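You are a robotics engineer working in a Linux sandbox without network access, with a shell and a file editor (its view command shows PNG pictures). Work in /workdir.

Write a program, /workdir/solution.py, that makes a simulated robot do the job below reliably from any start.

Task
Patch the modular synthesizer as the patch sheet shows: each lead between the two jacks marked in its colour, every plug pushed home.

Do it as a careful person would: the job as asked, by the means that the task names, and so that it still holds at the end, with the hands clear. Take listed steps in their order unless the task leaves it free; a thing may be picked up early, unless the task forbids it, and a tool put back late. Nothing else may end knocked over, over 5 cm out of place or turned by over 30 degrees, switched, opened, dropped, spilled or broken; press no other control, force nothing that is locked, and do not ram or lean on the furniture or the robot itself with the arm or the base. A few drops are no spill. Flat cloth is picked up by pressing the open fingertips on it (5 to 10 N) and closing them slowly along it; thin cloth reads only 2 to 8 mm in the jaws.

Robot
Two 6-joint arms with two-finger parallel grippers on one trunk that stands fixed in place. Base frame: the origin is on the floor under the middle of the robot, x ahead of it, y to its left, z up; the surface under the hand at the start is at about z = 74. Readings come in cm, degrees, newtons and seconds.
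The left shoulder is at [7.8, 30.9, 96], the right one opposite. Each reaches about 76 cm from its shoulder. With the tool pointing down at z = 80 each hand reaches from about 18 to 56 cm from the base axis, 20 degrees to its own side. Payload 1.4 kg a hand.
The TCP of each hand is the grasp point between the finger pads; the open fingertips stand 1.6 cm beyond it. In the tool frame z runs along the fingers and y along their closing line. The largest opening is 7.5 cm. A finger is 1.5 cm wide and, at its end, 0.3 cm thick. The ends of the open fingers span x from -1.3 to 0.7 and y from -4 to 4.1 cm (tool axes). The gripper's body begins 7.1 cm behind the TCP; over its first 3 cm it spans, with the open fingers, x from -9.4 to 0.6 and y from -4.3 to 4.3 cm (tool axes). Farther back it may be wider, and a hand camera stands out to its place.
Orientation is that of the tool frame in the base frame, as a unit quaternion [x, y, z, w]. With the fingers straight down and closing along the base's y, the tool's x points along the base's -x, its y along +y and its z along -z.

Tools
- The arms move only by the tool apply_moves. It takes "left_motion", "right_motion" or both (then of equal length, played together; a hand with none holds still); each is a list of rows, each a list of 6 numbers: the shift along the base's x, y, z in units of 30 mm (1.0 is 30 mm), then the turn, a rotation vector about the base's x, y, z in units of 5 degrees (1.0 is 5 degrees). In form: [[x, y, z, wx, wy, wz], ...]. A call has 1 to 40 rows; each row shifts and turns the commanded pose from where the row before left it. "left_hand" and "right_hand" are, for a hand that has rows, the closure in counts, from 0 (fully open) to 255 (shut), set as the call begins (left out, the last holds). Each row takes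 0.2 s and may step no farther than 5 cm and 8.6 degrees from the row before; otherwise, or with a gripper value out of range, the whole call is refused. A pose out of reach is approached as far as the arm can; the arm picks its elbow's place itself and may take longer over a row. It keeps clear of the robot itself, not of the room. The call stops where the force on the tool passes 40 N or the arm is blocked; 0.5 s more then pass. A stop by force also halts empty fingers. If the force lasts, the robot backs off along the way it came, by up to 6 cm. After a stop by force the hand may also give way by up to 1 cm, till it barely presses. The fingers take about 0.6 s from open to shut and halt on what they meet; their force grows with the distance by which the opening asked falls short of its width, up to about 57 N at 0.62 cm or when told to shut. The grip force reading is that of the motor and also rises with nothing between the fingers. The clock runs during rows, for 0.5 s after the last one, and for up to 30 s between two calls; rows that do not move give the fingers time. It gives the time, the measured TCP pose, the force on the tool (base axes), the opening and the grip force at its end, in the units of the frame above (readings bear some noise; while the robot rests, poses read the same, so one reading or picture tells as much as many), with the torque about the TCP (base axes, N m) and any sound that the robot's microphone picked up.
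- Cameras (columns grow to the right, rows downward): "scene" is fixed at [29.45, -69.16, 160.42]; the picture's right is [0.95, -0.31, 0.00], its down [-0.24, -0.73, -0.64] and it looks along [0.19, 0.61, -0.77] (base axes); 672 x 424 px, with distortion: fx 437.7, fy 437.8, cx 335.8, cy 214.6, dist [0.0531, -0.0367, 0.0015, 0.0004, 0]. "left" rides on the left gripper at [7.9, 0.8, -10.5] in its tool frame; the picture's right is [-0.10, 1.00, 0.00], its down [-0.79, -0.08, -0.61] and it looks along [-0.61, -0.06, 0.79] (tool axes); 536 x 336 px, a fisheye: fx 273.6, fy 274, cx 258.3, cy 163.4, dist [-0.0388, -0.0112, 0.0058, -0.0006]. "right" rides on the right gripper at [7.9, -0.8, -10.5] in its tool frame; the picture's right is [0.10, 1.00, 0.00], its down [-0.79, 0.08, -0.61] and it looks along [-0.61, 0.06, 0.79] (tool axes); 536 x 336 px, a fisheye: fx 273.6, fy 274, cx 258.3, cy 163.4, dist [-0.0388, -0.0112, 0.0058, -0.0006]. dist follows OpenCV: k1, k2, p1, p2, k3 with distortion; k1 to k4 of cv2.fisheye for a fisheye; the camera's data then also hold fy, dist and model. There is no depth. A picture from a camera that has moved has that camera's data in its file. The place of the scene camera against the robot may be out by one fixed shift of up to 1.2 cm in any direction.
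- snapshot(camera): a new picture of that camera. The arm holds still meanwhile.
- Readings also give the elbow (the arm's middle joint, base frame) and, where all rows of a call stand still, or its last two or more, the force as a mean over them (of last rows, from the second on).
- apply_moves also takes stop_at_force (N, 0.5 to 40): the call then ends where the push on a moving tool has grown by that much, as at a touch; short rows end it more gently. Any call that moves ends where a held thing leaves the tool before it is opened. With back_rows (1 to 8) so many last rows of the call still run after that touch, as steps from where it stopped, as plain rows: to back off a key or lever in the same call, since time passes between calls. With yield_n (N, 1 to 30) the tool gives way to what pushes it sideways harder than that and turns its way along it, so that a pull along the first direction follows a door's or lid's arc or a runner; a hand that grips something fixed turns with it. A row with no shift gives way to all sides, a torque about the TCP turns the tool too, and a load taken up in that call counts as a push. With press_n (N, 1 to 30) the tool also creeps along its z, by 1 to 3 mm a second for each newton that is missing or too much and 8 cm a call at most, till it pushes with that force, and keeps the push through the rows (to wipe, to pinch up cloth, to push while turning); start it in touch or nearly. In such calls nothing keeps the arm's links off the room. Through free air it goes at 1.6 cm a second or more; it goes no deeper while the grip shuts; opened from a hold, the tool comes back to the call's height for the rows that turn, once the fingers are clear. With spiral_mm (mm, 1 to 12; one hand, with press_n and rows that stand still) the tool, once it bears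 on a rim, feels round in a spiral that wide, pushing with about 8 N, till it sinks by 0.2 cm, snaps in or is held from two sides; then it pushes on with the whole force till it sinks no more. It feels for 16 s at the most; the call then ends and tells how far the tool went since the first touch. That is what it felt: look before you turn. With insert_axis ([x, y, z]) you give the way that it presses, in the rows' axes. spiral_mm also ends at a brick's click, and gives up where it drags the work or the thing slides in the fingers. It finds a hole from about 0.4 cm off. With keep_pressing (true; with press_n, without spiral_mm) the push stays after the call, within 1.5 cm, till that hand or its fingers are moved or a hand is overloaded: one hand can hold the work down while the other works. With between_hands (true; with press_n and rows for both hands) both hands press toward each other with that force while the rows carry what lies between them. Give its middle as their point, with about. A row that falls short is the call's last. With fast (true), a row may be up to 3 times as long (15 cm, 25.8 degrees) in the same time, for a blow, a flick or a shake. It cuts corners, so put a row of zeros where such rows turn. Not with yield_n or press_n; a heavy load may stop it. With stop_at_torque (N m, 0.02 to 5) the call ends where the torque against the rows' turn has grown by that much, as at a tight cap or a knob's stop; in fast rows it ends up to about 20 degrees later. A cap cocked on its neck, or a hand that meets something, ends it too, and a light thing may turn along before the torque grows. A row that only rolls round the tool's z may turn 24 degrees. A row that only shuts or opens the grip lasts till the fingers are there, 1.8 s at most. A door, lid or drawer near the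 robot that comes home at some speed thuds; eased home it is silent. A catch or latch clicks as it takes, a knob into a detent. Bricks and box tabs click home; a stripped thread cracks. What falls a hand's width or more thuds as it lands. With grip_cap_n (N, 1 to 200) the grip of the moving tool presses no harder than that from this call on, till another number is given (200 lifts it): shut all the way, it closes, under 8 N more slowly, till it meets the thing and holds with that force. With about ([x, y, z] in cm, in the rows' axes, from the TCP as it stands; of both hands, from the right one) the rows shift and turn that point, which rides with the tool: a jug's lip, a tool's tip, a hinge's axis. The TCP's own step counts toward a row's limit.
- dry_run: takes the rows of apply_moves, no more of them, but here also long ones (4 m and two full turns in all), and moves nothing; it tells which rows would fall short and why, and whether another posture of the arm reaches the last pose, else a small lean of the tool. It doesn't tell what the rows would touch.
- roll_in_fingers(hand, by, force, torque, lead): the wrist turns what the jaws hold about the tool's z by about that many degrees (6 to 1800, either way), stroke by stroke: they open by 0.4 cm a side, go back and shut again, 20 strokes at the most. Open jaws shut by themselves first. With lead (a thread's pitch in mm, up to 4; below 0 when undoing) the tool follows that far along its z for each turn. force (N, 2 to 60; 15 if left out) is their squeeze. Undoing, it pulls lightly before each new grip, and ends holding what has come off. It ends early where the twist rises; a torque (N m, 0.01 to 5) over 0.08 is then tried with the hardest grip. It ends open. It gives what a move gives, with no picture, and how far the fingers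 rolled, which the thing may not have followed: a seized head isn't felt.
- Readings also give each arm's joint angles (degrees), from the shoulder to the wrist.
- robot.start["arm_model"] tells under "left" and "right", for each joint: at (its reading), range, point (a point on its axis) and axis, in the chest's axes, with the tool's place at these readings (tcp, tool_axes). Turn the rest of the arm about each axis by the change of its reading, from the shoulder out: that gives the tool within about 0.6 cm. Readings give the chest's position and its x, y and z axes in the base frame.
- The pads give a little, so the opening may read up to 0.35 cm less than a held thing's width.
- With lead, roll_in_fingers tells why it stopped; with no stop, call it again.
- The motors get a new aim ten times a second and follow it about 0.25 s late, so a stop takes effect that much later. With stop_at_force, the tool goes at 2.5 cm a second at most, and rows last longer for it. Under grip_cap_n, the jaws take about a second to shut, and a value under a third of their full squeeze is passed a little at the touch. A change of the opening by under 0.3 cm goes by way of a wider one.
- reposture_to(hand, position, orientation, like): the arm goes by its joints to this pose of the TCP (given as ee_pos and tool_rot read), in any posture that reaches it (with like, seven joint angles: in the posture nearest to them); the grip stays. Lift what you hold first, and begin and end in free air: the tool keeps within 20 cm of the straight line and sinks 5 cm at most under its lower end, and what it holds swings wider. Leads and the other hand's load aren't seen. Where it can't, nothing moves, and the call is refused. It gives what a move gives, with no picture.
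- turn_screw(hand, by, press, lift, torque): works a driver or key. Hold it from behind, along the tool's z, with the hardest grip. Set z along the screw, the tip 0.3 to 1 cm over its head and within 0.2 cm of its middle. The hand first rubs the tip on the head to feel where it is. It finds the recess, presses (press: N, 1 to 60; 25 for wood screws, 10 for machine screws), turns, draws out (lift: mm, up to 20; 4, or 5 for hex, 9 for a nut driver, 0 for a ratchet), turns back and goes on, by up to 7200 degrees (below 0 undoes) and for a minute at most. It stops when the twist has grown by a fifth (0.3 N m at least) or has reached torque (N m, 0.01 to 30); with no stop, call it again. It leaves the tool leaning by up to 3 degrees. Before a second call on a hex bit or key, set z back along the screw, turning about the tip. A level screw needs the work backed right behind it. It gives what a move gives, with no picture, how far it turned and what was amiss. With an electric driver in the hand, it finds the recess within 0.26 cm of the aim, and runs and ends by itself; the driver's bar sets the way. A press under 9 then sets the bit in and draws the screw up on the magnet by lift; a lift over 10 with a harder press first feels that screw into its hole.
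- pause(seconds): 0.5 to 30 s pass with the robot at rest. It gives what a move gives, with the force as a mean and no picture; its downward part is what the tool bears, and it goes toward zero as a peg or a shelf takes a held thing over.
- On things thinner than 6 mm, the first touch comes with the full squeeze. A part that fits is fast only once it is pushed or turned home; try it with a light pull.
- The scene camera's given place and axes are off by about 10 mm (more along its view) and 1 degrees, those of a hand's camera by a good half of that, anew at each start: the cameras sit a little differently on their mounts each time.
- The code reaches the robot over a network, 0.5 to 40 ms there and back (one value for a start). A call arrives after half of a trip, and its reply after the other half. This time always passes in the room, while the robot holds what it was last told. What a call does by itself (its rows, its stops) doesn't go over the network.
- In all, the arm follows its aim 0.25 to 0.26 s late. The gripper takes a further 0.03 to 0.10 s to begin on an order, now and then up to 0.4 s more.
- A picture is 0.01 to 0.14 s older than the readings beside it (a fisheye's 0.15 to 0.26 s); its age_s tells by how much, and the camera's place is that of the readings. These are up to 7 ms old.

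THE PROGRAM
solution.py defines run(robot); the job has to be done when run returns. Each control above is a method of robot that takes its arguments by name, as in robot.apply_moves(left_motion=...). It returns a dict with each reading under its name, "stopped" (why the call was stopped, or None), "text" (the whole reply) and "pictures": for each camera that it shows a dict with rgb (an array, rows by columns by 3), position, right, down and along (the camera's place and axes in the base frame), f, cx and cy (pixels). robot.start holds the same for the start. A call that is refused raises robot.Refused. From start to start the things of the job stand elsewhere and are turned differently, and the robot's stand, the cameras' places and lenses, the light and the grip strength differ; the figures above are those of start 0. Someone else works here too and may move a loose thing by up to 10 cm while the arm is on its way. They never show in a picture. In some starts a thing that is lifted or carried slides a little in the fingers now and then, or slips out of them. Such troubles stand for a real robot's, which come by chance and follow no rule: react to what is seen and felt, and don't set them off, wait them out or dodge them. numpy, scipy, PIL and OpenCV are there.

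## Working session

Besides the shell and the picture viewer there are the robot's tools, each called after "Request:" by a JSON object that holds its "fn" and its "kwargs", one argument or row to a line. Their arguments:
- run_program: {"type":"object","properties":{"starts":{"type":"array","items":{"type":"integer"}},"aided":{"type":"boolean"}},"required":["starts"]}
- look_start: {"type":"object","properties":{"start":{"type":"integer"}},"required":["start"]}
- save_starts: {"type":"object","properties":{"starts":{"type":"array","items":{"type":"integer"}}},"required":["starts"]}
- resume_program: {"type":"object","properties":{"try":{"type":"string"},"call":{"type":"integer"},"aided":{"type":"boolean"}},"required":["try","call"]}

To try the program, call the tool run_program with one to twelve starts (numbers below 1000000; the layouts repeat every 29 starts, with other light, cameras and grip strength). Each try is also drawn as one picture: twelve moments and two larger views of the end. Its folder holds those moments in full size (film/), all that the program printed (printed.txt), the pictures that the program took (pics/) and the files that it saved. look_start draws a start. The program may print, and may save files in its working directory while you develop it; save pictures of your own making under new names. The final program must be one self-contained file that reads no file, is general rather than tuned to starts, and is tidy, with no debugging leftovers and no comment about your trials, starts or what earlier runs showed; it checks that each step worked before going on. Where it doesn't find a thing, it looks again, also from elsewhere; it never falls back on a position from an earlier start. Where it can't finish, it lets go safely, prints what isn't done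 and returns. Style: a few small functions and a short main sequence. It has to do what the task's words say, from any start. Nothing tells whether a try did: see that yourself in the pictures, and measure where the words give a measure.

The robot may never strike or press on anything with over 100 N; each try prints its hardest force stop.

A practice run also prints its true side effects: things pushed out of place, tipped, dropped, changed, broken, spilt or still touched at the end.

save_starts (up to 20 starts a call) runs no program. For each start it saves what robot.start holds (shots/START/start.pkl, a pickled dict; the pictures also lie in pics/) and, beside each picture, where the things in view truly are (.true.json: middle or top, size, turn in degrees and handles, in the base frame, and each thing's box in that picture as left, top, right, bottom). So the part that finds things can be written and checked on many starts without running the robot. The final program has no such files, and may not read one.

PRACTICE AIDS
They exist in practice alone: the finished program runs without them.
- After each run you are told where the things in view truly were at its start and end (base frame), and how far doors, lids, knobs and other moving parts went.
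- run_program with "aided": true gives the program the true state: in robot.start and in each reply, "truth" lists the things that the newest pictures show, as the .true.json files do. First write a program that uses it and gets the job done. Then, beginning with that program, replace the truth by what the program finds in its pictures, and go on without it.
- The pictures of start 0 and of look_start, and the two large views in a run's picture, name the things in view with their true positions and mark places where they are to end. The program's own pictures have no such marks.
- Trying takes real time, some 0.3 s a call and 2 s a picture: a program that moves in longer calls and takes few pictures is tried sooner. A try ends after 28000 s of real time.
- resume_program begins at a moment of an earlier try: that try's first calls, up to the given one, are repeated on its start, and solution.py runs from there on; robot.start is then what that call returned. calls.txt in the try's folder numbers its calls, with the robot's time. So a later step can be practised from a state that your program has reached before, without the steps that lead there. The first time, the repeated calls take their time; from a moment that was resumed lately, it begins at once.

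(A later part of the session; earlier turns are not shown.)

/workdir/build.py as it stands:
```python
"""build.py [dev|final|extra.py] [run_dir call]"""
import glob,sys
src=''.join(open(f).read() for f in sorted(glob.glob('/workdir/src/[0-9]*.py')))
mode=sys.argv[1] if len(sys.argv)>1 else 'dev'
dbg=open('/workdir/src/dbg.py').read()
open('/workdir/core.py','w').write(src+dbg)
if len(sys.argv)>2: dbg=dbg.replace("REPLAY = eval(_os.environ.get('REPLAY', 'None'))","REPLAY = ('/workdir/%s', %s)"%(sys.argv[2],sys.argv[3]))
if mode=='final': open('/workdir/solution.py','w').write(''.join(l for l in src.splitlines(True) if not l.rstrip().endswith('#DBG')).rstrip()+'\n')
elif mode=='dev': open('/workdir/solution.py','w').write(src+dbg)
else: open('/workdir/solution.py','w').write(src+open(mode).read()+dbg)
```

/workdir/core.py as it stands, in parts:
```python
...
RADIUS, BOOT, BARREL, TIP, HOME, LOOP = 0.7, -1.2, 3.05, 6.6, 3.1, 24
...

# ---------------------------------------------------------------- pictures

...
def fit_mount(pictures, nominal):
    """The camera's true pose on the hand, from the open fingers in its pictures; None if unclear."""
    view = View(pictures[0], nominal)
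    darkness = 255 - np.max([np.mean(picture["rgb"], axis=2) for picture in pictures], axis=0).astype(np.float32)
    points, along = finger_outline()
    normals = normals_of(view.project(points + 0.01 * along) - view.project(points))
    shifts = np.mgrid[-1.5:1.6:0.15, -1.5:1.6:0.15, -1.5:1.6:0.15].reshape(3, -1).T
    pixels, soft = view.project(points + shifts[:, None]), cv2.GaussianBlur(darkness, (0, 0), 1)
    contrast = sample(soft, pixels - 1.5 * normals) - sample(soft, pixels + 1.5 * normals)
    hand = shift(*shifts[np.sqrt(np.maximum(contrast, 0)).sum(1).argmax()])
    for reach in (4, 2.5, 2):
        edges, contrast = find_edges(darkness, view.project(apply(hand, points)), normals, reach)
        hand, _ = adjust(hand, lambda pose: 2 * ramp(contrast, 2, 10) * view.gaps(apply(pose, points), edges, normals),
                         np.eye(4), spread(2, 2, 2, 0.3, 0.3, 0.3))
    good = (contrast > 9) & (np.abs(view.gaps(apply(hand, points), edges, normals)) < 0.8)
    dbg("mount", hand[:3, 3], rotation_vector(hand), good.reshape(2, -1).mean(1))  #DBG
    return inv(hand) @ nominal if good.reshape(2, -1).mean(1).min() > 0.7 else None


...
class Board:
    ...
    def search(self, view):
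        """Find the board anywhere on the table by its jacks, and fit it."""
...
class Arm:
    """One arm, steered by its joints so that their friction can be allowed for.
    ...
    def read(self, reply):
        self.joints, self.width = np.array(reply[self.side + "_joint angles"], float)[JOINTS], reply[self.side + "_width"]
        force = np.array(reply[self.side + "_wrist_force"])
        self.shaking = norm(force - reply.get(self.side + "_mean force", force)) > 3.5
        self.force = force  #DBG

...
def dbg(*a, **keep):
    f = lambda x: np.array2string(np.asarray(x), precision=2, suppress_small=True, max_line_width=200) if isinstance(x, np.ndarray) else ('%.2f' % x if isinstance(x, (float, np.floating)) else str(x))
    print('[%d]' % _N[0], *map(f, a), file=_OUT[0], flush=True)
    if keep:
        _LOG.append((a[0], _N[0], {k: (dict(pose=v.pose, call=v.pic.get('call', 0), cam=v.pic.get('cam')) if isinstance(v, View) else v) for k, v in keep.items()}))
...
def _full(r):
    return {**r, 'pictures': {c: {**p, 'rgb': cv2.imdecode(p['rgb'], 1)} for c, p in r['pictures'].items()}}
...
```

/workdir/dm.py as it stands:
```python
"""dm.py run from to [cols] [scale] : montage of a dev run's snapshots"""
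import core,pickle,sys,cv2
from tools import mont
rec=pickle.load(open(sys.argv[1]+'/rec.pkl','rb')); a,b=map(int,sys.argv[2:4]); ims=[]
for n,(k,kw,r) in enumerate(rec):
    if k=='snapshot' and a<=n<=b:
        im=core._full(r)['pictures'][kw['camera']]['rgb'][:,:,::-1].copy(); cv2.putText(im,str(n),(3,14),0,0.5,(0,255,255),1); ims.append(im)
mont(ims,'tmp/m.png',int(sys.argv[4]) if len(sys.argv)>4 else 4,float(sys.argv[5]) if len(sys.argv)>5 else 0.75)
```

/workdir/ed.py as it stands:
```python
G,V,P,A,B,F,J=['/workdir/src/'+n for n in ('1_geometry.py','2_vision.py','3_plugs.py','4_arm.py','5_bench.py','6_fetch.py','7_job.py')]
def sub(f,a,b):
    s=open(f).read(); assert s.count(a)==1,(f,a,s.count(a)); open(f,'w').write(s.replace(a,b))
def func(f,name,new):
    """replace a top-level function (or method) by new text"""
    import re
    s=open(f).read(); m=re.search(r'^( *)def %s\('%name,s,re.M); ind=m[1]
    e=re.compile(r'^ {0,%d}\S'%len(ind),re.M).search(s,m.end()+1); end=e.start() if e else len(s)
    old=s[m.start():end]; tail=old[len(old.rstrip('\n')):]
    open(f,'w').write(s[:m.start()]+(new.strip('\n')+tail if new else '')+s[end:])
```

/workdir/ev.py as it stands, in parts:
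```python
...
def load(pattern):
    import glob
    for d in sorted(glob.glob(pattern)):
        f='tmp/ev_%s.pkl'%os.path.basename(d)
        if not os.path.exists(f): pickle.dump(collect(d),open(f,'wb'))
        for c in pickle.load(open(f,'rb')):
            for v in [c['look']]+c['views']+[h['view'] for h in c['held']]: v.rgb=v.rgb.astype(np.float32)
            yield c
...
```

Request:
{"fn": "run_program", "kwargs": {
  "starts": [307,308,301,326,315,317,321,325,331,339,343,329],
  "aided": true
}}

```text
start 307: the program ran to its end; ended at 903 s after 483 calls; force stops 0; side effects: none; picture: runs/040_start307/film.png
truly, at the start (base frame, cm): red patch lead middle [37.7, 48.8, 75.2]; red plug middle [52.3, 51.0, 75.6], turned -89.0 degrees; red plug middle [52.3, 46.9, 75.6], turned -89.0 degrees; blue patch lead middle [34.6, -10.8, 75.2]; blue plug middle [49.2, -8.5, 75.6], turned -89.0 degrees; blue plug middle [49.3, -12.7, 75.6], turned -89.0 degrees; yellow patch lead middle [37.8, 40.4, 75.2]; yellow plug middle [52.4, 42.6, 75.6], turned -89.0 degrees; yellow plug middle [52.4, 38.4, 75.6], turned -89.0 degrees; green patch lead middle [37.6, 57.2, 75.2]; green plug middle [52.2, 59.4, 75.6], turned -89.0 degrees; green plug middle [52.3, 55.3, 75.6], turned -89.0 degrees; purple patch lead middle [34.9, -27.6, 75.2]; purple plug middle [49.4, -25.3, 75.6], turned -89.0 degrees; purple plug middle [49.5, -29.5, 75.6], turned -89.0 degrees; orange patch lead middle [34.7, -19.2, 75.2]
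truly, at the end (base frame, cm): red patch lead middle [38.7, 25.9, 88.4]; red plug middle [50.7, 24.7, 83.4], turned -18.0 degrees; red plug middle [50.1, 30.4, 83.4], turned -79.0 degrees; blue patch lead middle [41.7, 16.3, 88.0]; blue plug middle [52.5, 7.4, 83.4], turned -67.0 degrees; blue plug middle [50.3, 27.5, 83.4], turned -103.0 degrees; yellow patch lead middle [36.2, 15.8, 85.8]; yellow plug middle [48.1, 12.8, 80.7], turned -52.0 degrees; yellow plug middle [47.2, 21.4, 80.7], turned -80.0 degrees; green patch lead middle [39.8, 14.4, 88.4]; green plug middle [51.9, 13.1, 83.4], turned -50.0 degrees; green plug middle [51.6, 16.0, 83.4], turned -64.0 degrees; purple patch lead middle [37.5, 4.7, 85.4]; purple plug middle [49.3, 1.2, 80.7], turned -121.0 degrees; purple plug middle [48.4, 9.8, 80.7], turned -152.0 degrees; orange patch lead middle [41.4, 1.5, 87.5]
Every lead is patched and home.
real time 1081 s, cpu 110 s

start 308: the program ran to its end; ended at 845 s after 446 calls; force stops 0; side effects: sy yellow is still touched; picture: runs/040_start308/film.png
truly, at the start (base frame, cm): red patch lead middle [31.5, 49.0, 75.2]; red plug middle [46.1, 51.1, 75.6], turned -90.0 degrees; red plug middle [46.1, 46.9, 75.6], turned -90.0 degrees; blue patch lead middle [33.3, -12.0, 75.2]; blue plug middle [47.8, -9.6, 75.6], turned -89.0 degrees; blue plug middle [47.9, -13.8, 75.6], turned -89.0 degrees; yellow patch lead middle [31.5, 40.6, 75.2]; yellow plug middle [46.1, 42.7, 75.6], turned -90.0 degrees; yellow plug middle [46.1, 38.5, 75.6], turned -90.0 degrees; green patch lead middle [31.5, 57.4, 75.2]; green plug middle [46.1, 59.5, 75.6], turned -90.0 degrees; green plug middle [46.1, 55.3, 75.6], turned -90.0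 degrees; purple patch lead middle [33.7, -28.8, 75.2]; purple plug middle [48.2, -26.4, 75.6], turned -89.0 degrees; purple plug middle [48.3, -30.6, 75.6], turned -89.0 degrees; orange patch lead middle [33.5, -20.4, 75.2]
truly, at the end (base frame, cm): red patch lead middle [27.4, 26.7, 88.2]; red plug middle [39.2, 24.8, 83.4], turned -30.0 degrees; red plug middle [39.0, 30.6, 83.4], turned -87.0 degrees; blue patch lead middle [29.7, 17.0, 87.9]; blue plug middle [39.9, 7.4, 83.4], turned -95.0 degrees; blue plug middle [39.0, 27.7, 83.4], turned -123.0 degrees; yellow patch lead middle [24.3, 16.8, 86.3]; yellow plug middle [35.9, 13.1, 80.7], turned 24.0 degrees; yellow plug middle [35.6, 21.7, 80.7], turned -84.0 degrees; green patch lead middle [27.8, 16.1, 88.0]; green plug middle [39.7, 13.2, 83.4], turned -89.0 degrees; green plug middle [39.6, 16.1, 83.4], turned -83.0 degrees; purple patch lead middle [24.9, 6.1, 87.2]; purple plug middle [36.4, 1.5, 80.7], turned -88.0 degrees; purple plug middle [36.0, 10.1, 80.7], turned 85.0 degrees; orange patch lead middle [28.4, 1.2, 87.3]
Every lead is patched and home.
real time 1105 s, cpu 87 s

start 301: the program ran to its end; ended at 781 s after 428 calls; force stops 0; side effects: none; picture: runs/040_start301/film.png
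truly, at the start (base frame, cm): red patch lead middle [31.5, 39.0, 75.2]; red plug middle [46.1, 41.1, 75.6], turned -90.0 degrees; red plug middle [46.1, 36.9, 75.6], turned -90.0 degrees; blue patch lead middle [30.5, -22.3, 75.2]; blue plug middle [44.9, -19.1, 75.6], turned -85.0 degrees; blue plug middle [45.2, -23.3, 75.6], turned -85.0 degrees; yellow patch lead middle [31.5, 30.6, 75.2]; yellow plug middle [46.1, 32.7, 75.6], turned -90.0 degrees; yellow plug middle [46.1, 28.5, 75.6], turned -90.0 degrees; green patch lead middle [31.5, 47.4, 75.2]; green plug middle [46.1, 49.5, 75.6], turned -90.0 degrees; green plug middle [46.1, 45.3, 75.6], turned -90.0 degrees; purple patch lead middle [31.8, -39.1, 75.2]; purple plug middle [46.2, -35.8, 75.6], turned -85.0 degrees; purple plug middle [46.5, -40.0, 75.6], turned -85.0 degrees; orange patch lead middle [31.2, -30.7, 75.2]
truly, at the end (base frame, cm): red patch lead middle [32.2, 16.4, 87.6]; red plug middle [44.0, 14.6, 83.4], turned -28.0 degrees; red plug middle [43.6, 20.4, 83.4], turned -75.0 degrees; blue patch lead middle [34.7, 6.7, 88.4]; blue plug middle [45.3, -2.7, 83.4], turned -94.0 degrees; blue plug middle [43.8, 17.5, 83.4], turned -171.0 degrees; yellow patch lead middle [29.3, 6.2, 85.8]; yellow plug middle [41.1, 2.8, 80.7], turned -45.0 degrees; yellow plug middle [40.5, 11.4, 80.7], turned -83.0 degrees; green patch lead middle [32.9, 3.4, 88.1]; green plug middle [44.9, 3.0, 83.4], turned -30.0 degrees; green plug middle [44.7, 6.0, 83.4], turned -69.0 degrees; purple patch lead middle [30.2, -5.1, 86.3]; purple plug middle [42.0, -8.8, 80.7], turned -96.0 degrees; purple plug middle [41.4, -0.1, 80.7], turned -128.0 degrees; orange patch lead middle [34.0, -9.0, 88.4]
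Every lead is patched and home.
real time 957 s, cpu 91 s

start 326: the program ran to its end; ended at 22 s after 17 calls; force stops 0; side effects: none; picture: runs/040_start326/film.png
truly, at the start (base frame, cm): red patch lead middle [36.5, 54.0, 75.2]; red plug middle [51.1, 56.1, 75.6], turned -90.0 degrees; red plug middle [51.1, 51.9, 75.6], turned -90.0 degrees; blue patch lead middle [35.6, -5.6, 75.2]; blue plug middle [50.2, -3.6, 75.6], turned -90.0 degrees; blue plug middle [50.2, -7.8, 75.6], turned -90.0 degrees; yellow patch lead middle [36.5, 45.6, 75.2]; yellow plug middle [51.1, 47.7, 75.6], turned -90.0 degrees; yellow plug middle [51.1, 43.5, 75.6], turned -90.0 degrees; green patch lead middle [36.5, 62.4, 75.2]; green plug middle [51.1, 64.5, 75.6], turned -90.0 degrees; green plug middle [51.1, 60.3, 75.6], turned -90.0 degrees; purple patch lead middle [35.5, -22.4, 75.2]; purple plug middle [50.1, -20.4, 75.6], turned -90.0 degrees; purple plug middle [50.1, -24.6, 75.6], turned -90.0 degrees; orange patch lead middle [35.5, -14.0, 75.2]
truly, at the end (base frame, cm): red patch lead middle [36.5, 54.0, 75.2]; red plug middle [51.1, 56.1, 75.6], turned -90.0 degrees; red plug middle [51.1, 51.9, 75.6], turned -90.0 degrees; blue patch lead middle [35.6, -5.6, 75.2]; blue plug middle [50.2, -3.6, 75.6], turned -90.0 degrees; blue plug middle [50.2, -7.8, 75.6], turned -90.0 degrees; yellow patch lead middle [36.5, 45.6, 75.2]; yellow plug middle [51.1, 47.7, 75.6], turned -90.0 degrees; yellow plug middle [51.1, 43.5, 75.6], turned -90.0 degrees; green patch lead middle [36.5, 62.4, 75.2]; green plug middle [51.1, 64.5, 75.6], turned -90.0 degrees; green plug middle [51.1, 60.3, 75.6], turned -90.0 degrees; purple patch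 lead middle [35.5, -22.4, 75.2]; purple plug middle [50.1, -20.4, 75.6], turned -90.0 degrees; purple plug middle [50.1, -24.6, 75.6], turned -90.0 degrees; orange patch lead middle [35.5, -14.0, 75.2]
the left hand does not find the panel
Not patched: all
real time 20 s, cpu 1 s

start 315: the program ran to its end; ended at 874 s after 470 calls; force stops 0; side effects: none; picture: runs/040_start315/film.png
truly, at the start (base frame, cm): red patch lead middle [36.5, 44.0, 75.2]; red plug middle [51.1, 46.1, 75.6], turned -90.0 degrees; red plug middle [51.1, 41.9, 75.6], turned -90.0 degrees; blue patch lead middle [36.5, -15.6, 75.2]; blue plug middle [51.1, -13.5, 75.6], turned -90.0 degrees; blue plug middle [51.1, -17.7, 75.6], turned -90.0 degrees; yellow patch lead middle [36.5, 35.6, 75.2]; yellow plug middle [51.1, 37.7, 75.6], turned -90.0 degrees; yellow plug middle [51.1, 33.5, 75.6], turned -90.0 degrees; green patch lead middle [36.5, 52.4, 75.2]; green plug middle [51.1, 54.5, 75.6], turned -90.0 degrees; green plug middle [51.1, 50.3, 75.6], turned -90.0 degrees; purple patch lead middle [36.5, -32.4, 75.2]; purple plug middle [51.1, -30.3, 75.6], turned -90.0 degrees; purple plug middle [51.1, -34.5, 75.6], turned -90.0 degrees; orange patch lead middle [36.5, -24.0, 75.2]
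truly, at the end (base frame, cm): red patch lead middle [38.9, 21.0, 87.9]; red plug middle [50.9, 19.7, 83.4], turned -17.0 degrees; red plug middle [50.2, 25.4, 83.4], turned -75.0 degrees; blue patch lead middle [41.9, 10.6, 87.4]; blue plug middle [53.1, 2.5, 83.4], turned -131.0 degrees; blue plug middle [50.5, 22.6, 83.4], turned -174.0 degrees; yellow patch lead middle [36.6, 10.4, 85.2]; yellow plug middle [48.6, 7.7, 80.8], turned -51.0 degrees; yellow plug middle [47.5, 16.3, 80.7], turned -78.0 degrees; green patch lead middle [40.4, 7.9, 88.3]; green plug middle [52.4, 8.2, 83.4], turned -16.0 degrees; green plug middle [52.0, 11.1, 83.4], turned -62.0 degrees; purple patch lead middle [40.8, 5.2, 86.7]; purple plug middle [50.2, -3.8, 80.7], turned -119.0 degrees; purple plug middle [49.1, 4.8, 80.8], turned -173.0 degrees; orange patch lead middle [42.3, -3.4, 87.5]
the blue plug and its jack are not in sight
Every lead is patched and home.
real time 1094 s, cpu 95 s

start 317: the program ran to its end; ended at 797 s after 428 calls; force stops 0; side effects: none; picture: runs/040_start317/film.png
truly, at the start (base frame, cm): red patch lead middle [31.5, 59.0, 75.2]; red plug middle [46.1, 61.1, 75.6], turned -90.0 degrees; red plug middle [46.1, 56.9, 75.6], turned -90.0 degrees; blue patch lead middle [30.9, -1.8, 75.2]; blue plug middle [45.5, 0.2, 75.6], turned -90.0 degrees; blue plug middle [45.5, -4.0, 75.6], turned -90.0 degrees; yellow patch lead middle [31.5, 50.6, 75.2]; yellow plug middle [46.1, 52.7, 75.6], turned -90.0 degrees; yellow plug middle [46.1, 48.5, 75.6], turned -90.0 degrees; green patch lead middle [31.5, 67.4, 75.2]; green plug middle [46.1, 69.5, 75.6], turned -90.0 degrees; green plug middle [46.1, 65.3, 75.6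], turned -90.0 degrees; purple patch lead middle [30.8, -18.6, 75.2]; purple plug middle [45.4, -16.6, 75.6], turned -90.0 degrees; purple plug middle [45.4, -20.8, 75.6], turned -90.0 degrees; orange patch lead middle [30.8, -10.2, 75.2]
truly, at the end (base frame, cm): red patch lead middle [37.5, 38.9, 89.0]; red plug middle [49.0, 35.3, 83.4], turned -51.0 degrees; red plug middle [49.4, 41.1, 83.4], turned -87.0 degrees; blue patch lead middle [38.7, 28.7, 88.6]; blue plug middle [47.8, 18.0, 83.4], turned -92.0 degrees; blue plug middle [49.2, 38.2, 83.4], turned -131.0 degrees; yellow patch lead middle [33.3, 29.1, 86.4]; yellow plug middle [44.4, 24.0, 80.7], turned -69.0 degrees; yellow plug middle [45.0, 32.7, 80.7], turned -95.0 degrees; green patch lead middle [36.7, 27.7, 89.0]; green plug middle [48.2, 23.8, 83.4], turned -108.0 degrees; green plug middle [48.4, 26.7, 83.4], turned -93.0 degrees; purple patch lead middle [32.4, 17.5, 85.3]; purple plug middle [43.6, 12.5, 80.7], turned -97.0 degrees; purple plug middle [44.2, 21.1, 80.7], turned -128.0 degrees; orange patch lead middle [35.6, 13.1, 88.5]
Every lead is patched and home.
real time 941 s, cpu 87 s

start 321: the program ran to its end; ended at 1082 s after 549 calls; force stops 0; side effects: none; picture: runs/040_start321/film.png
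truly, at the start (base frame, cm): red patch lead middle [28.2, 48.4, 75.2]; red plug middle [42.7, 51.1, 75.6], turned -88.0 degrees; red plug middle [42.9, 46.9, 75.6], turned -88.0 degrees; blue patch lead middle [26.8, -12.9, 75.2]; blue plug middle [41.1, -9.3, 75.6], turned -84.0 degrees; blue plug middle [41.5, -13.5, 75.6], turned -84.0 degrees; yellow patch lead middle [28.5, 40.0, 75.2]; yellow plug middle [43.0, 42.7, 75.6], turned -88.0 degrees; yellow plug middle [43.2, 38.5, 75.6], turned -88.0 degrees; green patch lead middle [27.9, 56.8, 75.2]; green plug middle [42.4, 59.5, 75.6], turned -88.0 degrees; green plug middle [42.6, 55.3, 75.6], turned -88.0 degrees; purple patch lead middle [28.4, -29.6, 75.2]; purple plug middle [42.8, -26.1, 75.6], turned -84.0 degrees; purple plug middle [43.2, -30.2, 75.6], turned -84.0 degrees; orange patch lead middle [27.6, -21.3, 75.2]
truly, at the end (base frame, cm): red patch lead middle [22.8, 27.7, 89.6]; red plug middle [34.2, 24.7, 83.4], turned 70.0 degrees; red plug middle [34.5, 30.4, 83.4], turned -94.0 degrees; blue patch lead middle [24.3, 17.9, 89.5]; blue plug middle [33.3, 7.3, 83.4], turned -101.0 degrees; blue plug middle [34.3, 27.5, 83.4], turned 177.0 degrees; yellow patch lead middle [19.1, 18.1, 87.9]; yellow plug middle [29.8, 13.3, 80.7], turned 113.0 degrees; yellow plug middle [30.3, 21.9, 80.7], turned -84.0 degrees; green patch lead middle [22.4, 13.3, 90.7]; green plug middle [33.6, 13.1, 83.4], turned 79.0 degrees; green plug middle [33.7, 16.0, 83.4], turned -84.0 degrees; purple patch lead middle [18.4, 6.6, 87.5]; purple plug middle [29.3, 1.7, 80.7], turned -97.0 degrees; purple plug middle [29.7, 10.3, 80.7], turned 32.0 degrees; orange patch lead middle [21.5, 2.7, 89.3]
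the hand cannot bring a plug to its jack
Every lead is patched and home.
real time 1531 s, cpu 88 s

start 325: the program ran to its end; ended at 1010 s after 512 calls; force stops 0; side effects: sy purple is still touched; picture: runs/040_start325/film.png
truly, at the start (base frame, cm): red patch lead middle [26.5, 59.0, 75.2]; red plug middle [41.1, 61.1, 75.6], turned -90.0 degrees; red plug middle [41.1, 56.9, 75.6], turned -90.0 degrees; blue patch lead middle [29.6, -1.7, 75.2]; blue plug middle [44.1, 0.6, 75.6], turned -89.0 degrees; blue plug middle [44.2, -3.6, 75.6], turned -89.0 degrees; yellow patch lead middle [26.5, 50.6, 75.2]; yellow plug middle [41.1, 52.7, 75.6], turned -90.0 degrees; yellow plug middle [41.1, 48.5, 75.6], turned -90.0 degrees; green patch lead middle [26.5, 67.4, 75.2]; green plug middle [41.1, 69.5, 75.6], turned -90.0 degrees; green plug middle [41.1, 65.3, 75.6], turned -90.0 degrees; purple patch lead middle [29.8, -18.5, 75.2]; purple plug middle [44.4, -16.2, 75.6], turned -89.0 degrees; purple plug middle [44.4, -20.4, 75.6], turned -89.0 degrees; orange patch lead middle [29.7, -10.1, 75.2]
truly, at the end (base frame, cm): red patch lead middle [25.6, 38.1, 88.8]; red plug middle [37.0, 35.4, 83.4], turned 47.0 degrees; red plug middle [37.4, 41.2, 83.4], turned -86.0 degrees; blue patch lead middle [26.7, 28.8, 88.7]; blue plug middle [35.8, 18.1, 83.4], turned -96.0 degrees; blue plug middle [37.2, 38.3, 83.4], turned -151.0 degrees; yellow patch lead middle [21.6, 28.8, 87.6]; yellow plug middle [32.4, 24.1, 80.7], turned 80.0 degrees; yellow plug middle [33.1, 32.7, 80.7], turned -85.0 degrees; green patch lead middle [24.6, 26.5, 89.9]; green plug middle [36.2, 23.8, 83.4], turned -3.0 degrees; green plug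 middle [36.4, 26.7, 83.4], turned -96.0 degrees; purple patch lead middle [20.6, 17.8, 86.4]; purple plug middle [31.6, 12.5, 80.7], turned -99.0 degrees; purple plug middle [32.2, 21.2, 80.7], turned 114.0 degrees; orange patch lead middle [23.8, 13.7, 88.6]
Every lead is patched and home.
real time 1419 s, cpu 86 s

start 331: the program ran to its end; ended at 792 s after 432 calls; force stops 0; side effects: none; picture: runs/040_start331/film.png
truly, at the start (base frame, cm): red patch lead middle [36.5, 54.0, 75.2]; red plug middle [51.1, 56.1, 75.6], turned -90.0 degrees; red plug middle [51.1, 51.9, 75.6], turned -90.0 degrees; blue patch lead middle [35.5, -5.6, 75.2]; blue plug middle [50.2, -3.8, 75.6], turned -91.0 degrees; blue plug middle [50.1, -8.0, 75.6], turned -91.0 degrees; yellow patch lead middle [36.5, 45.6, 75.2]; yellow plug middle [51.1, 47.7, 75.6], turned -90.0 degrees; yellow plug middle [51.1, 43.5, 75.6], turned -90.0 degrees; green patch lead middle [36.5, 62.4, 75.2]; green plug middle [51.1, 64.5, 75.6], turned -90.0 degrees; green plug middle [51.1, 60.3, 75.6], turned -90.0 degrees; purple patch lead middle [35.3, -22.4, 75.2]; purple plug middle [49.9, -20.6, 75.6], turned -91.0 degrees; purple plug middle [49.8, -24.8, 75.6], turned -91.0 degrees; orange patch lead middle [35.4, -14.0, 75.2]
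truly, at the end (base frame, cm): red patch lead middle [38.1, 31.9, 89.0]; red plug middle [49.9, 30.0, 83.4], turned -34.0 degrees; red plug middle [49.5, 35.8, 83.4], turned -86.0 degrees; blue patch lead middle [40.6, 22.1, 88.8]; blue plug middle [51.1, 12.7, 83.4], turned -74.0 degrees; blue plug middle [49.7, 32.9, 83.4], turned -132.0 degrees; yellow patch lead middle [35.2, 21.9, 85.8]; yellow plug middle [46.9, 18.2, 80.7], turned -79.0 degrees; yellow plug middle [46.4, 26.9, 80.7], turned -88.0 degrees; green patch lead middle [38.8, 18.6, 88.6]; green plug middle [50.7, 18.4, 83.4], turned -22.0 degrees; green plug middle [50.5, 21.4, 83.4], turned -58.0 degrees; purple patch lead middle [36.0, 10.6, 85.4]; purple plug middle [47.7, 6.7, 80.7], turned -117.0 degrees; purple plug middle [47.1, 15.3, 80.7], turned -133.0 degrees; orange patch lead middle [39.8, 6.7, 87.2]
Every lead is patched and home.
real time 933 s, cpu 84 s

start 339: the program ran to its end; ended at 817 s after 448 calls; force stops 0; side effects: none; picture: runs/040_start339/film.png
truly, at the start (base frame, cm): red patch lead middle [36.9, 54.0, 75.2]; red plug middle [51.5, 56.1, 75.6], turned -90.0 degrees; red plug middle [51.5, 51.9, 75.6], turned -90.0 degrees; blue patch lead middle [36.5, -5.6, 75.2]; blue plug middle [51.1, -3.5, 75.6], turned -90.0 degrees; blue plug middle [51.1, -7.7, 75.6], turned -90.0 degrees; yellow patch lead middle [36.9, 45.6, 75.2]; yellow plug middle [51.5, 47.7, 75.6], turned -90.0 degrees; yellow plug middle [51.5, 43.5, 75.6], turned -90.0 degrees; green patch lead middle [36.9, 62.4, 75.2]; green plug middle [51.5, 64.5, 75.6], turned -90.0 degrees; green plug middle [51.5, 60.3, 75.6], turned -90.0 degrees; purple patch lead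 middle [36.5, -22.4, 75.2]; purple plug middle [51.1, -20.3, 75.6], turned -90.0 degrees; purple plug middle [51.1, -24.5, 75.6], turned -90.0 degrees; orange patch lead middle [36.5, -14.0, 75.2]
truly, at the end (base frame, cm): red patch lead middle [36.9, 30.6, 88.3]; red plug middle [48.8, 29.6, 83.4], turned -15.0 degrees; red plug middle [48.1, 35.3, 83.4], turned -86.0 degrees; blue patch lead middle [40.0, 21.1, 88.1]; blue plug middle [51.0, 12.3, 83.4], turned -79.0 degrees; blue plug middle [48.5, 32.4, 83.4], turned -114.0 degrees; yellow patch lead middle [34.6, 20.6, 85.9]; yellow plug middle [46.6, 17.6, 80.7], turned -76.0 degrees; yellow plug middle [45.5, 26.2, 80.7], turned -83.0 degrees; green patch lead middle [38.2, 18.1, 88.6]; green plug middle [50.3, 18.0, 83.4], turned -69.0 degrees; green plug middle [49.9, 20.9, 83.4], turned -70.0 degrees; purple patch lead middle [36.0, 9.6, 85.5]; purple plug middle [48.0, 6.1, 80.7], turned -126.0 degrees; purple plug middle [46.9, 14.7, 80.7], turned -138.0 degrees; orange patch lead middle [40.1, 5.7, 87.2]
Every lead is patched and home.
real time 1023 s, cpu 85 s

start 343: the program ran to its end; ended at 811 s after 433 calls; force stops 0; side effects: none; picture: runs/040_start343/film.png
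truly, at the start (base frame, cm): red patch lead middle [31.5, 49.0, 75.2]; red plug middle [46.1, 51.1, 75.6], turned -90.0 degrees; red plug middle [46.1, 46.9, 75.6], turned -90.0 degrees; blue patch lead middle [31.0, -11.4, 75.2]; blue plug middle [45.5, -8.7, 75.6], turned -88.0 degrees; blue plug middle [45.7, -12.9, 75.6], turned -88.0 degrees; yellow patch lead middle [31.5, 40.6, 75.2]; yellow plug middle [46.1, 42.7, 75.6], turned -90.0 degrees; yellow plug middle [46.1, 38.5, 75.6], turned -90.0 degrees; green patch lead middle [31.5, 57.4, 75.2]; green plug middle [46.1, 59.5, 75.6], turned -90.0 degrees; green plug middle [46.1, 55.3, 75.6], turned -90.0 degrees; purple patch lead middle [31.8, -28.2, 75.2]; purple plug middle [46.3, -25.5, 75.6], turned -88.0 degrees; purple plug middle [46.4, -29.6, 75.6], turned -88.0 degrees; orange patch lead middle [31.4, -19.8, 75.2]
truly, at the end (base frame, cm): red patch lead middle [28.6, 28.4, 87.9]; red plug middle [40.3, 25.9, 83.4], turned -34.0 degrees; red plug middle [40.3, 31.7, 83.5], turned -82.0 degrees; blue patch lead middle [30.4, 18.7, 88.3]; blue plug middle [40.2, 8.6, 83.4], turned -93.0 degrees; blue plug middle [40.4, 28.8, 83.4], turned -123.0 degrees; yellow patch lead middle [25.2, 18.3, 86.8]; yellow plug middle [36.5, 14.4, 80.7], turned 75.0 degrees; yellow plug middle [36.5, 23.1, 80.7], turned -82.0 degrees; green patch lead middle [28.3, 16.5, 89.0]; green plug middle [40.2, 14.3, 83.4], turned -69.0 degrees; green plug middle [40.3, 17.2, 83.4], turned -91.0 degrees; purple patch lead middle [25.2, 8.0, 87.2]; purple plug middle [36.4, 2.8, 80.7], turned -93.0 degrees; purple plug middle [36.4, 11.5, 80.7], turned 100.0 degrees; orange patch lead middle [28.4, 3.2, 88.4]
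Every lead is patched and home.
real time 1014 s, cpu 82 s

start 329: the program ran to its end; ended at 813 s after 437 calls; force stops 0; side effects: none; picture: runs/040_start329/film.png
truly, at the start (base frame, cm): red patch lead middle [40.2, 28.0, 75.2]; red plug middle [54.8, 30.4, 75.6], turned -89.0 degrees; red plug middle [54.9, 26.2, 75.6], turned -89.0 degrees; blue patch lead middle [43.3, -31.8, 75.2]; blue plug middle [58.0, -33.4, 75.6], turned -88.0 degrees; yellow patch lead middle [40.4, 19.6, 75.2]; yellow plug middle [54.9, 22.0, 75.6], turned -89.0 degrees; yellow plug middle [55.0, 17.8, 75.6], turned -89.0 degrees; green patch lead middle [40.0, 36.4, 75.2]; green plug middle [54.6, 38.8, 75.6], turned -89.0 degrees; green plug middle [54.7, 34.6, 75.6], turned -89.0 degrees; purple patch lead middle [44.0, -48.6, 75.2]; purple plug middle [58.5, -46.0, 75.6], turned -88.0 degrees; purple plug middle [58.6, -50.2, 75.6], turned -88.0 degrees; orange patch lead middle [43.6, -40.2, 75.2]; orange plug middle [58.2, -37.6, 75.6], turned -88.0 degrees
truly, at the end (base frame, cm): red patch lead middle [39.1, 6.3, 87.7]; red plug middle [50.8, 4.5, 83.4], turned -4.0 degrees; red plug middle [50.6, 10.2, 83.4], turned -70.0 degrees; blue patch lead middle [41.4, -3.2, 88.1]; blue plug middle [51.4, -12.9, 83.4], turned -117.0 degrees; blue plug middle [50.7, 7.3, 83.4], turned -115.0 degrees; yellow patch lead middle [35.8, -3.4, 85.8]; yellow plug middle [47.4, -7.3, 80.7], turned -21.0 degrees; yellow plug middle [47.1, 1.4, 80.7], turned -85.0 degrees; green patch lead middle [39.3, -6.3, 87.9]; green plug middle [51.2, -7.2, 83.4], turned -13.0 degrees; green plug middle [51.1, -4.2, 83.4], turned -52.0 degrees; purple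 patch lead middle [36.2, -14.8, 86.3]; purple plug middle [47.8, -18.9, 80.7], turned -98.0 degrees; purple plug middle [47.5, -10.2, 80.7], turned -142.0 degrees; orange patch lead middle [39.9, -18.2, 87.7]
Every lead is patched and home.
real time 1056 s, cpu 97 s
```

```bash
cd /workdir
cut -c1-160 runs/040_start326/dbg.txt; python3 dm.py runs/040_start326 0 20 3 1; grep -h "mount" runs/0[34]*/dbg.txt | grep -o "\[[0-9. ]*\]$" | tr -d '[]' | awk '{m=$1<$2?$1:$2; print m}' | sort -n | head -30 | tr '\n' ' '
```

```text
[1]   move right 5 [ 24.59 -52.1   99.87] err [-0.41 -0.1  -0.13] [ 0.18  0.3  -0.36] dq [-27.54   1.35   1.69  -8.19  -1.97  -3.09] qerr [-0.66 -0.15  0.51 -0.
[2]   move left 6 [27.92 12.14 99.11] err [-0.08  0.14  0.11] [-0.07  0.08 -0.32] dq [ 28.97  -0.5    6.23 -13.29   5.67  28.98] qerr [-0.17 -0.3   0.07  0.19 -
[3] mount [ 1.4  -0.72  0.23] [0.05 0.06 0.04] [0.79 0.05]
[4]   move left 6 [21.84 26.16 99.12] err [-0.16  0.16  0.12] [-0.01 -0.5   0.02] dq [-25.41 -21.14  18.65   5.59  -4.87 -24.73] qerr [-0.29 -0.86  0.25  0.11  
[5] mount [ 1.39 -0.76  0.35] [ 0.23  0.08 -0.34] [0.9 0.1]
[6]   move left 6 [32.86 15.83 98.54] err [-0.14 -0.17 -0.46] [ 0.41  0.85 -0.03] dq [ 15.81  22.56 -19.09 -11.45   5.75  15.04] qerr [0.39 0.74 0.19 0.05 0.05 
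[7] mount [ 1.45 -0.7   0.22] [ 0.23  0.07 -0.29] [0.87 0.08]
[8]   move left 5 [19.99 18.05 99.2 ] err [-0.01  0.05  0.2 ] [-0.39 -0.59 -0.03] dq [  7.48 -19.11  16.32  11.1   -4.02   8.2 ] qerr [-0.08 -0.69 -0.02 -0.    
[9] mount [ 1.47 -0.68  0.18] [ 0.24  0.05 -0.3 ] [0.9  0.05]
[10]   move left 9 [29.71 38.14 98.72] err [-0.29  0.14 -0.28] [0.06 0.71 0.47] dq [-52.68  12.11  -9.67  -7.19  -5.89 -52.3 ] qerr [-0.32  0.09  0.57 -0.01  0.
[11] mount [ 1.45 -0.7   0.23] [ 0.22  0.06 -0.31] [0.87 0.05]
[12]   move left 5 [25.86 48.03 98.87] err [-0.14  0.03 -0.13] [-0.    0.43  0.38] dq [-22.23   3.3   -3.91   1.82  -3.71 -22.47] qerr [-0.07  0.1   0.21 -0.02 
[13] mount [ 1.45 -0.7   0.23] [ 0.23  0.06 -0.31] [0.9  0.05]
[15]   move left 6 [ 22.34  48.01 103.87] err [-0.12 -0.02  0.11] [ 0.2  -0.03  0.01] dq [0. 0. 0. 0. 0. 0.] qerr [-0.08 -0.3   0.03  0.12  0.11 -0.09] F [ 1.5 
[17]   move left 5 [24.96 52.1  99.74] err [-0.04  0.1  -0.26] [-0.38  0.08 -0.12] dq [-1.94 13.23 -4.5  -6.38  4.72 22.47] qerr [-0.26  0.37  0.2  -0.22 -0.22 
0.05 0.05 0.05 0.05 0.08 0.1 0.67 0.72 0.72 0.74 0.74 0.77 0.79 0.79 0.79 0.79 0.79 0.79 0.79 0.79 0.79 0.79 0.79 0.82 0.82 0.82 0.82 0.82 0.82 0.85 
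```

View /workdir/tmp/m.png

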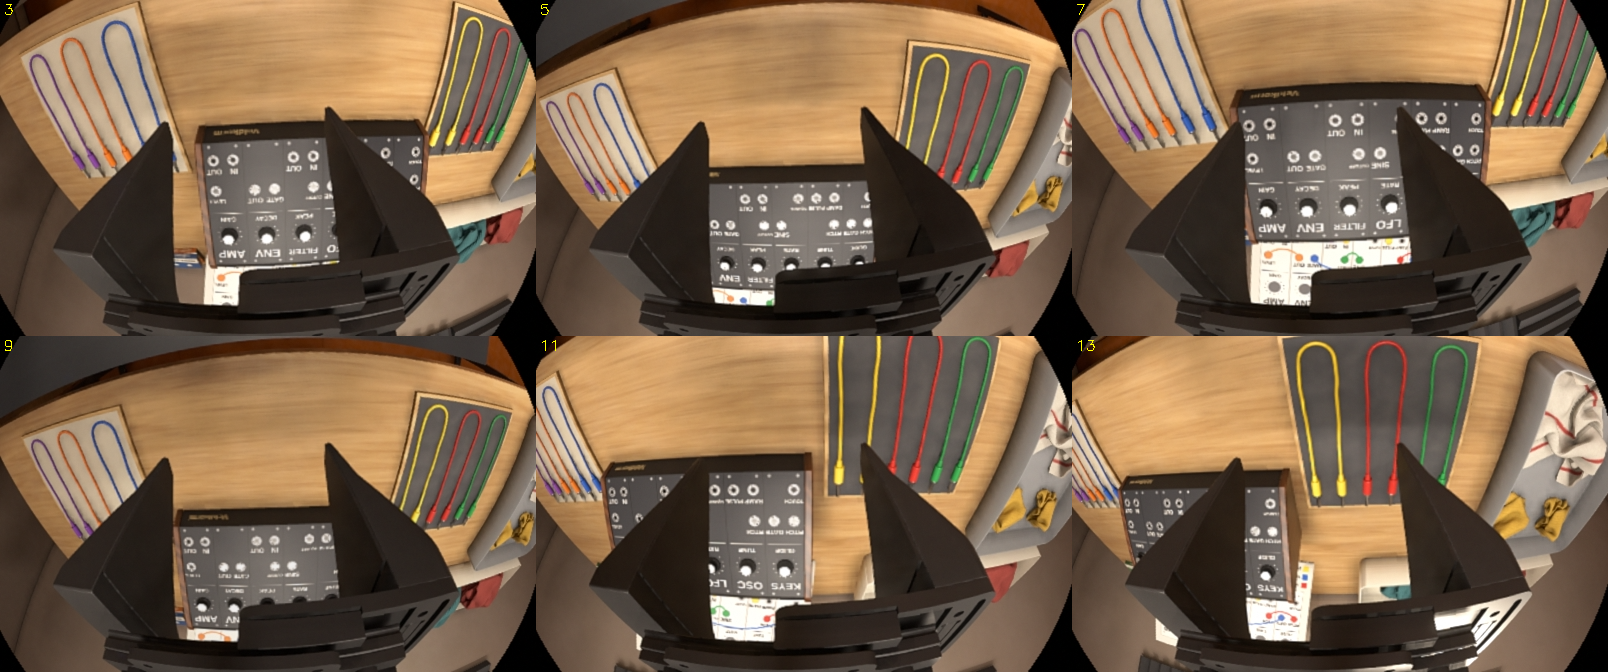

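```bash
cd /workdir && grep -h "mount" runs/0[34][0-9]_start*/dbg.txt | sed 's/.*mount \[\([^]]*\)\].*/\1/' | python3 -c "
import sys,numpy as np
a=np.array([l.split() for l in sys.stdin],float); a=np.unique(a.round(1),axis=0); print(len(a),a.mean(0),a.std(0),a.min(0),a.max(0))"
cat > t95.py <<'E'
import core,pickle,inspect,time
from core import *
rec=pickle.load(open('runs/040_start326/rec.pkl','rb'))
class R: start=core._full(rec[0][2])
a=Arm(R,'left'); pics=[a.pictures[0]]+[core._full(rec[n][2])['pictures']['left'] for n in (3,5)]
src=inspect.getsource(fit_mount).replace('-1.5:1.6:0.15','-2.7:2.8:0.15'); exec(src)
t=time.time(); m=fit_mount(pics[:2],a.mount); print(time.time()-t); m=fit_mount(pics,a.mount)
E
python3 t95.py
```

```text
88 [ 0.05       -0.05       -0.10227273] [0.52548679 0.40226631 0.53043234] [-1.2 -1.1 -1.5] [1.5 0.8 1.2]
[0] mount [ 1.85 -0.33 -0.69] [-0.17  0.14  0.18] [0.87 0.9 ]
0.8078267574310303
[0] mount [ 1.85 -0.33 -0.69] [-0.22  0.21  0.17] [0.9  0.87]
```

```bash
cd /workdir && python3 - <<'E'
from ed import *
sub(V,"np.mgrid[-1.5:1.6:0.15, -1.5:1.6:0.15, -1.5:1.6:0.15]","np.mgrid[-2.4:2.5:0.15, -2.4:2.5:0.15, -2.4:2.5:0.15]")
sub(V,".min() > 0.7 else None",".min() > 0.6 else None")
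E
python3 build.py dev; cat > t96.py <<'E'
import core,pickle,glob,re
from core import *
said=[]; core.dbg=lambda *a,**k:said.append(a)
for d in sorted(glob.glob('runs/03[023]_start*')+glob.glob('runs/040*')):
    rec=pickle.load(open(d+'/rec.pkl','rb'))
    class R: start=core._full(rec[0][2])
    out=''
    for side in ('left','right'):
        a=Arm(R,side); ns=[int(m[1]) for m in re.finditer(r'\[(\d+)\] mount \[(.*?)\]',open(d+'/dbg.txt').read()) if rec[int(m[1])][1]['camera']==side]
        if not ns: continue
        old=np.array(re.search(r'\[%d\] mount \[(.*?)\]'%ns[0],open(d+'/dbg.txt').read())[1].split(),float)
        fit_mount([a.pictures[0],core._full(rec[ns[0]][2])['pictures'][side]],a.mount)
        if norm(said[-1][1]-old)>0.05 or said[-1][3].min()<0.75: out+=f' {side} {old} {said[-1][1].round(2)} {said[-1][3].round(2)}'
    if out: print(d,out)
E
python3 t96.py; cat t90.py
```

```text
runs/030_start21  left [-0.22 -0.56 -0.  ] [-0.22 -0.56 -0.  ] [0.9  0.72]
runs/032_start205  left [ 0.02 -0.16 -0.57] [ 0.02 -0.16 -0.57] [0.74 0.9 ]
runs/032_start223  right [ 0.36  0.2  -1.1 ] [ 0.36  0.2  -1.1 ] [0.9  0.74]
runs/033_start252  left [ 0.83 -0.14 -0.74] [ 0.83 -0.14 -0.74] [0.82 0.72]
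runs/033_start258  left [-0.14 -1.06 -0.15] [-0.14 -1.06 -0.15] [0.9  0.67]
runs/040_start326  left [ 1.4  -0.72  0.23] [ 1.85 -0.33 -0.69] [0.87 0.9 ]
from core import *
import glob,re,pickle,sys
for d in sys.argv[1:]:
    d='runs/'+d; L=open(d+'/dbg.txt').read(); log=pickle.load(open(d+'/log.pkl','rb'))
    panel=[l[2]['panel'] for l in log if l[0]=='panel'][-1]; yaw=heading(panel[:,0])+90; lev=shift(*panel[:2,3],0)@turn(0,0,yaw)
    m=int(re.search(r'\[(\d+)\] HOME yellow',L)[1]); print(d,'home at',m,'held at',re.findall(r'\[(\d+)\] held',L)[:3]); last=None
    for l in log:
        if l[0]=='truth' and 12<l[1]<m+4:
            ps=sorted([t for t in l[2] if t['name']=='yellow plug'],key=lambda t:-t['centre'][1]); ld=[t for t in l[2] if t['name']=='yellow patch lead']
            s=' | '.join('%s %d'%(apply(inv(lev),t['centre']).round(1),t['yaw']+90-yaw) for t in ps)+(' lead %s %s'%(np.round(ld[0]['centre'],1),np.round(ld[0].get('size',0),0)) if ld else '')
            if s!=last: print('  ',l[1],s)
            last=s
```

```bash
cd /workdir && cat > t97.py <<'E'
"""t97.py run colour : truth trace of a lead's box, with events"""
import pickle,sys,re,numpy as np
d=sys.argv[1]; log=pickle.load(open(d+'/log.pkl','rb'))
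ev=[(int(m[1]),m[2][:60]) for m in re.finditer(r'\[(\d+)\] ((?:HOME|twist |TROUBLE).*)',re.sub(r'\[np.float.*\]','',open(d+'/dbg.txt').read()))]
out=list(ev); last={}
for t,n,k in log:
    if t=='truth':
        for th in (k if isinstance(k,list) else sum(k.values(),[])):
            nm=th.get('name') or th.get('what')
            for c in sys.argv[2:]:
                if nm==c+' patch lead':
                    m=np.array(th['middle']); s=np.array(th['size'])
                    if c not in last or np.abs(m-last[c]).max()>0.35: out.append((n,'    %s %s size %s'%(c,m,s))); last[c]=m
for n,s in sorted(out): print(n,s)
E
python3 t97.py runs/040_start308 yellow | tail -32; python3 t97.py runs/040_start325 purple | tail -32
```

```text
Traceback (most recent call last):
  File "/workdir/t97.py", line 12, in <module>
    m=np.array(th['middle']); s=np.array(th['size'])
               ~~^^^^^^^^^^
KeyError: 'middle'
Traceback (most recent call last):
  File "/workdir/t97.py", line 12, in <module>
    m=np.array(th['middle']); s=np.array(th['size'])
               ~~^^^^^^^^^^
KeyError: 'middle'
```

```bash
cd /workdir && sed -i "s/th\['middle'\]/th['centre']/" t97.py; python3 t97.py runs/040_start308 yellow | tail -28; python3 t97.py runs/040_start325 purple | tail -28; grep -h "twist " runs/040_start3{08,25,21,43}/dbg.txt | sed 's/np.float64//g' | cut -c1-120
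```

```text
[80] twist left [(10.0), (-0.0), (-10.0), (-20.0), (-30.0), (-40.0), (-50.0)] 121.39
[160] twist left [(-10.0), (0.0), (10.0), (20.0), (30.0), (40.0), (50.0)] 120.49
[78] twist left [(10.0), (-0.0), (-10.0), (-20.0), (-30.0), (-40.0), (-50.0)] 156.02
[177] twist left [(-10.0), (0.0), (10.0), (20.0), (30.0), (40.0), (50.0)] 160.79
[328] twist left [(20.0), (10.0), (-0.0), (-10.0), (-20.0)] 79.46
[407] twist left [(-10.0), (0.0), (10.0), (20.0), (30.0), (40.0), (50.0)] 90.18
[453] relay left margin 0.30 along 0 yaw 0 roll 0 pitch 0 twist 0 [36.16 53.1  75.6 ] -2.36
[494] twist left [(20.0), (10.0), (-0.0), (-10.0), (-20.0)] 87.97
[80] twist left [(10.0), (-0.0), (-10.0), (-20.0), (-30.0), (-40.0), (-50.0)] 177.52
[166] twist left [(-10.0), (0.0), (10.0), (20.0), (30.0), (40.0), (50.0)] 188.42
[257] twist left [(-10.0), (0.0), (10.0), (20.0), (30.0), (40.0), (50.0)] 57.96
[331] twist left [(-10.0), (0.0), (10.0), (20.0), (30.0), (40.0), (50.0)] 120.25
[407] twist left [(20.0), (10.0), (-0.0), (-10.0), (-20.0)] 95.73
[460] relay left margin 0.30 along 0 yaw 0 roll 0 pitch 0 twist 0 [37.53 42.36 75.6 ] 28.14
[525] twist left [(20.0), (10.0), (-0.0), (-10.0), (-20.0)] 111.14
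[79] twist left [(10.0), (-0.0), (-10.0), (-20.0), (-30.0), (-40.0), (-50.0)] 111.36
[158] twist left [(-10.0), (0.0), (10.0), (20.0), (30.0), (40.0), (50.0)] 112.72Traceback (most recent call last):
  File "/workdir/t97.py", line 12, in <module>
    m=np.array(th['centre']); s=np.array(th['size'])
                                         ~~^^^^^^^^
KeyError: 'size'
Traceback (most recent call last):
  File "/workdir/t97.py", line 12, in <module>
    m=np.array(th['centre']); s=np.array(th['size'])
                                         ~~^^^^^^^^
KeyError: 'size'
```

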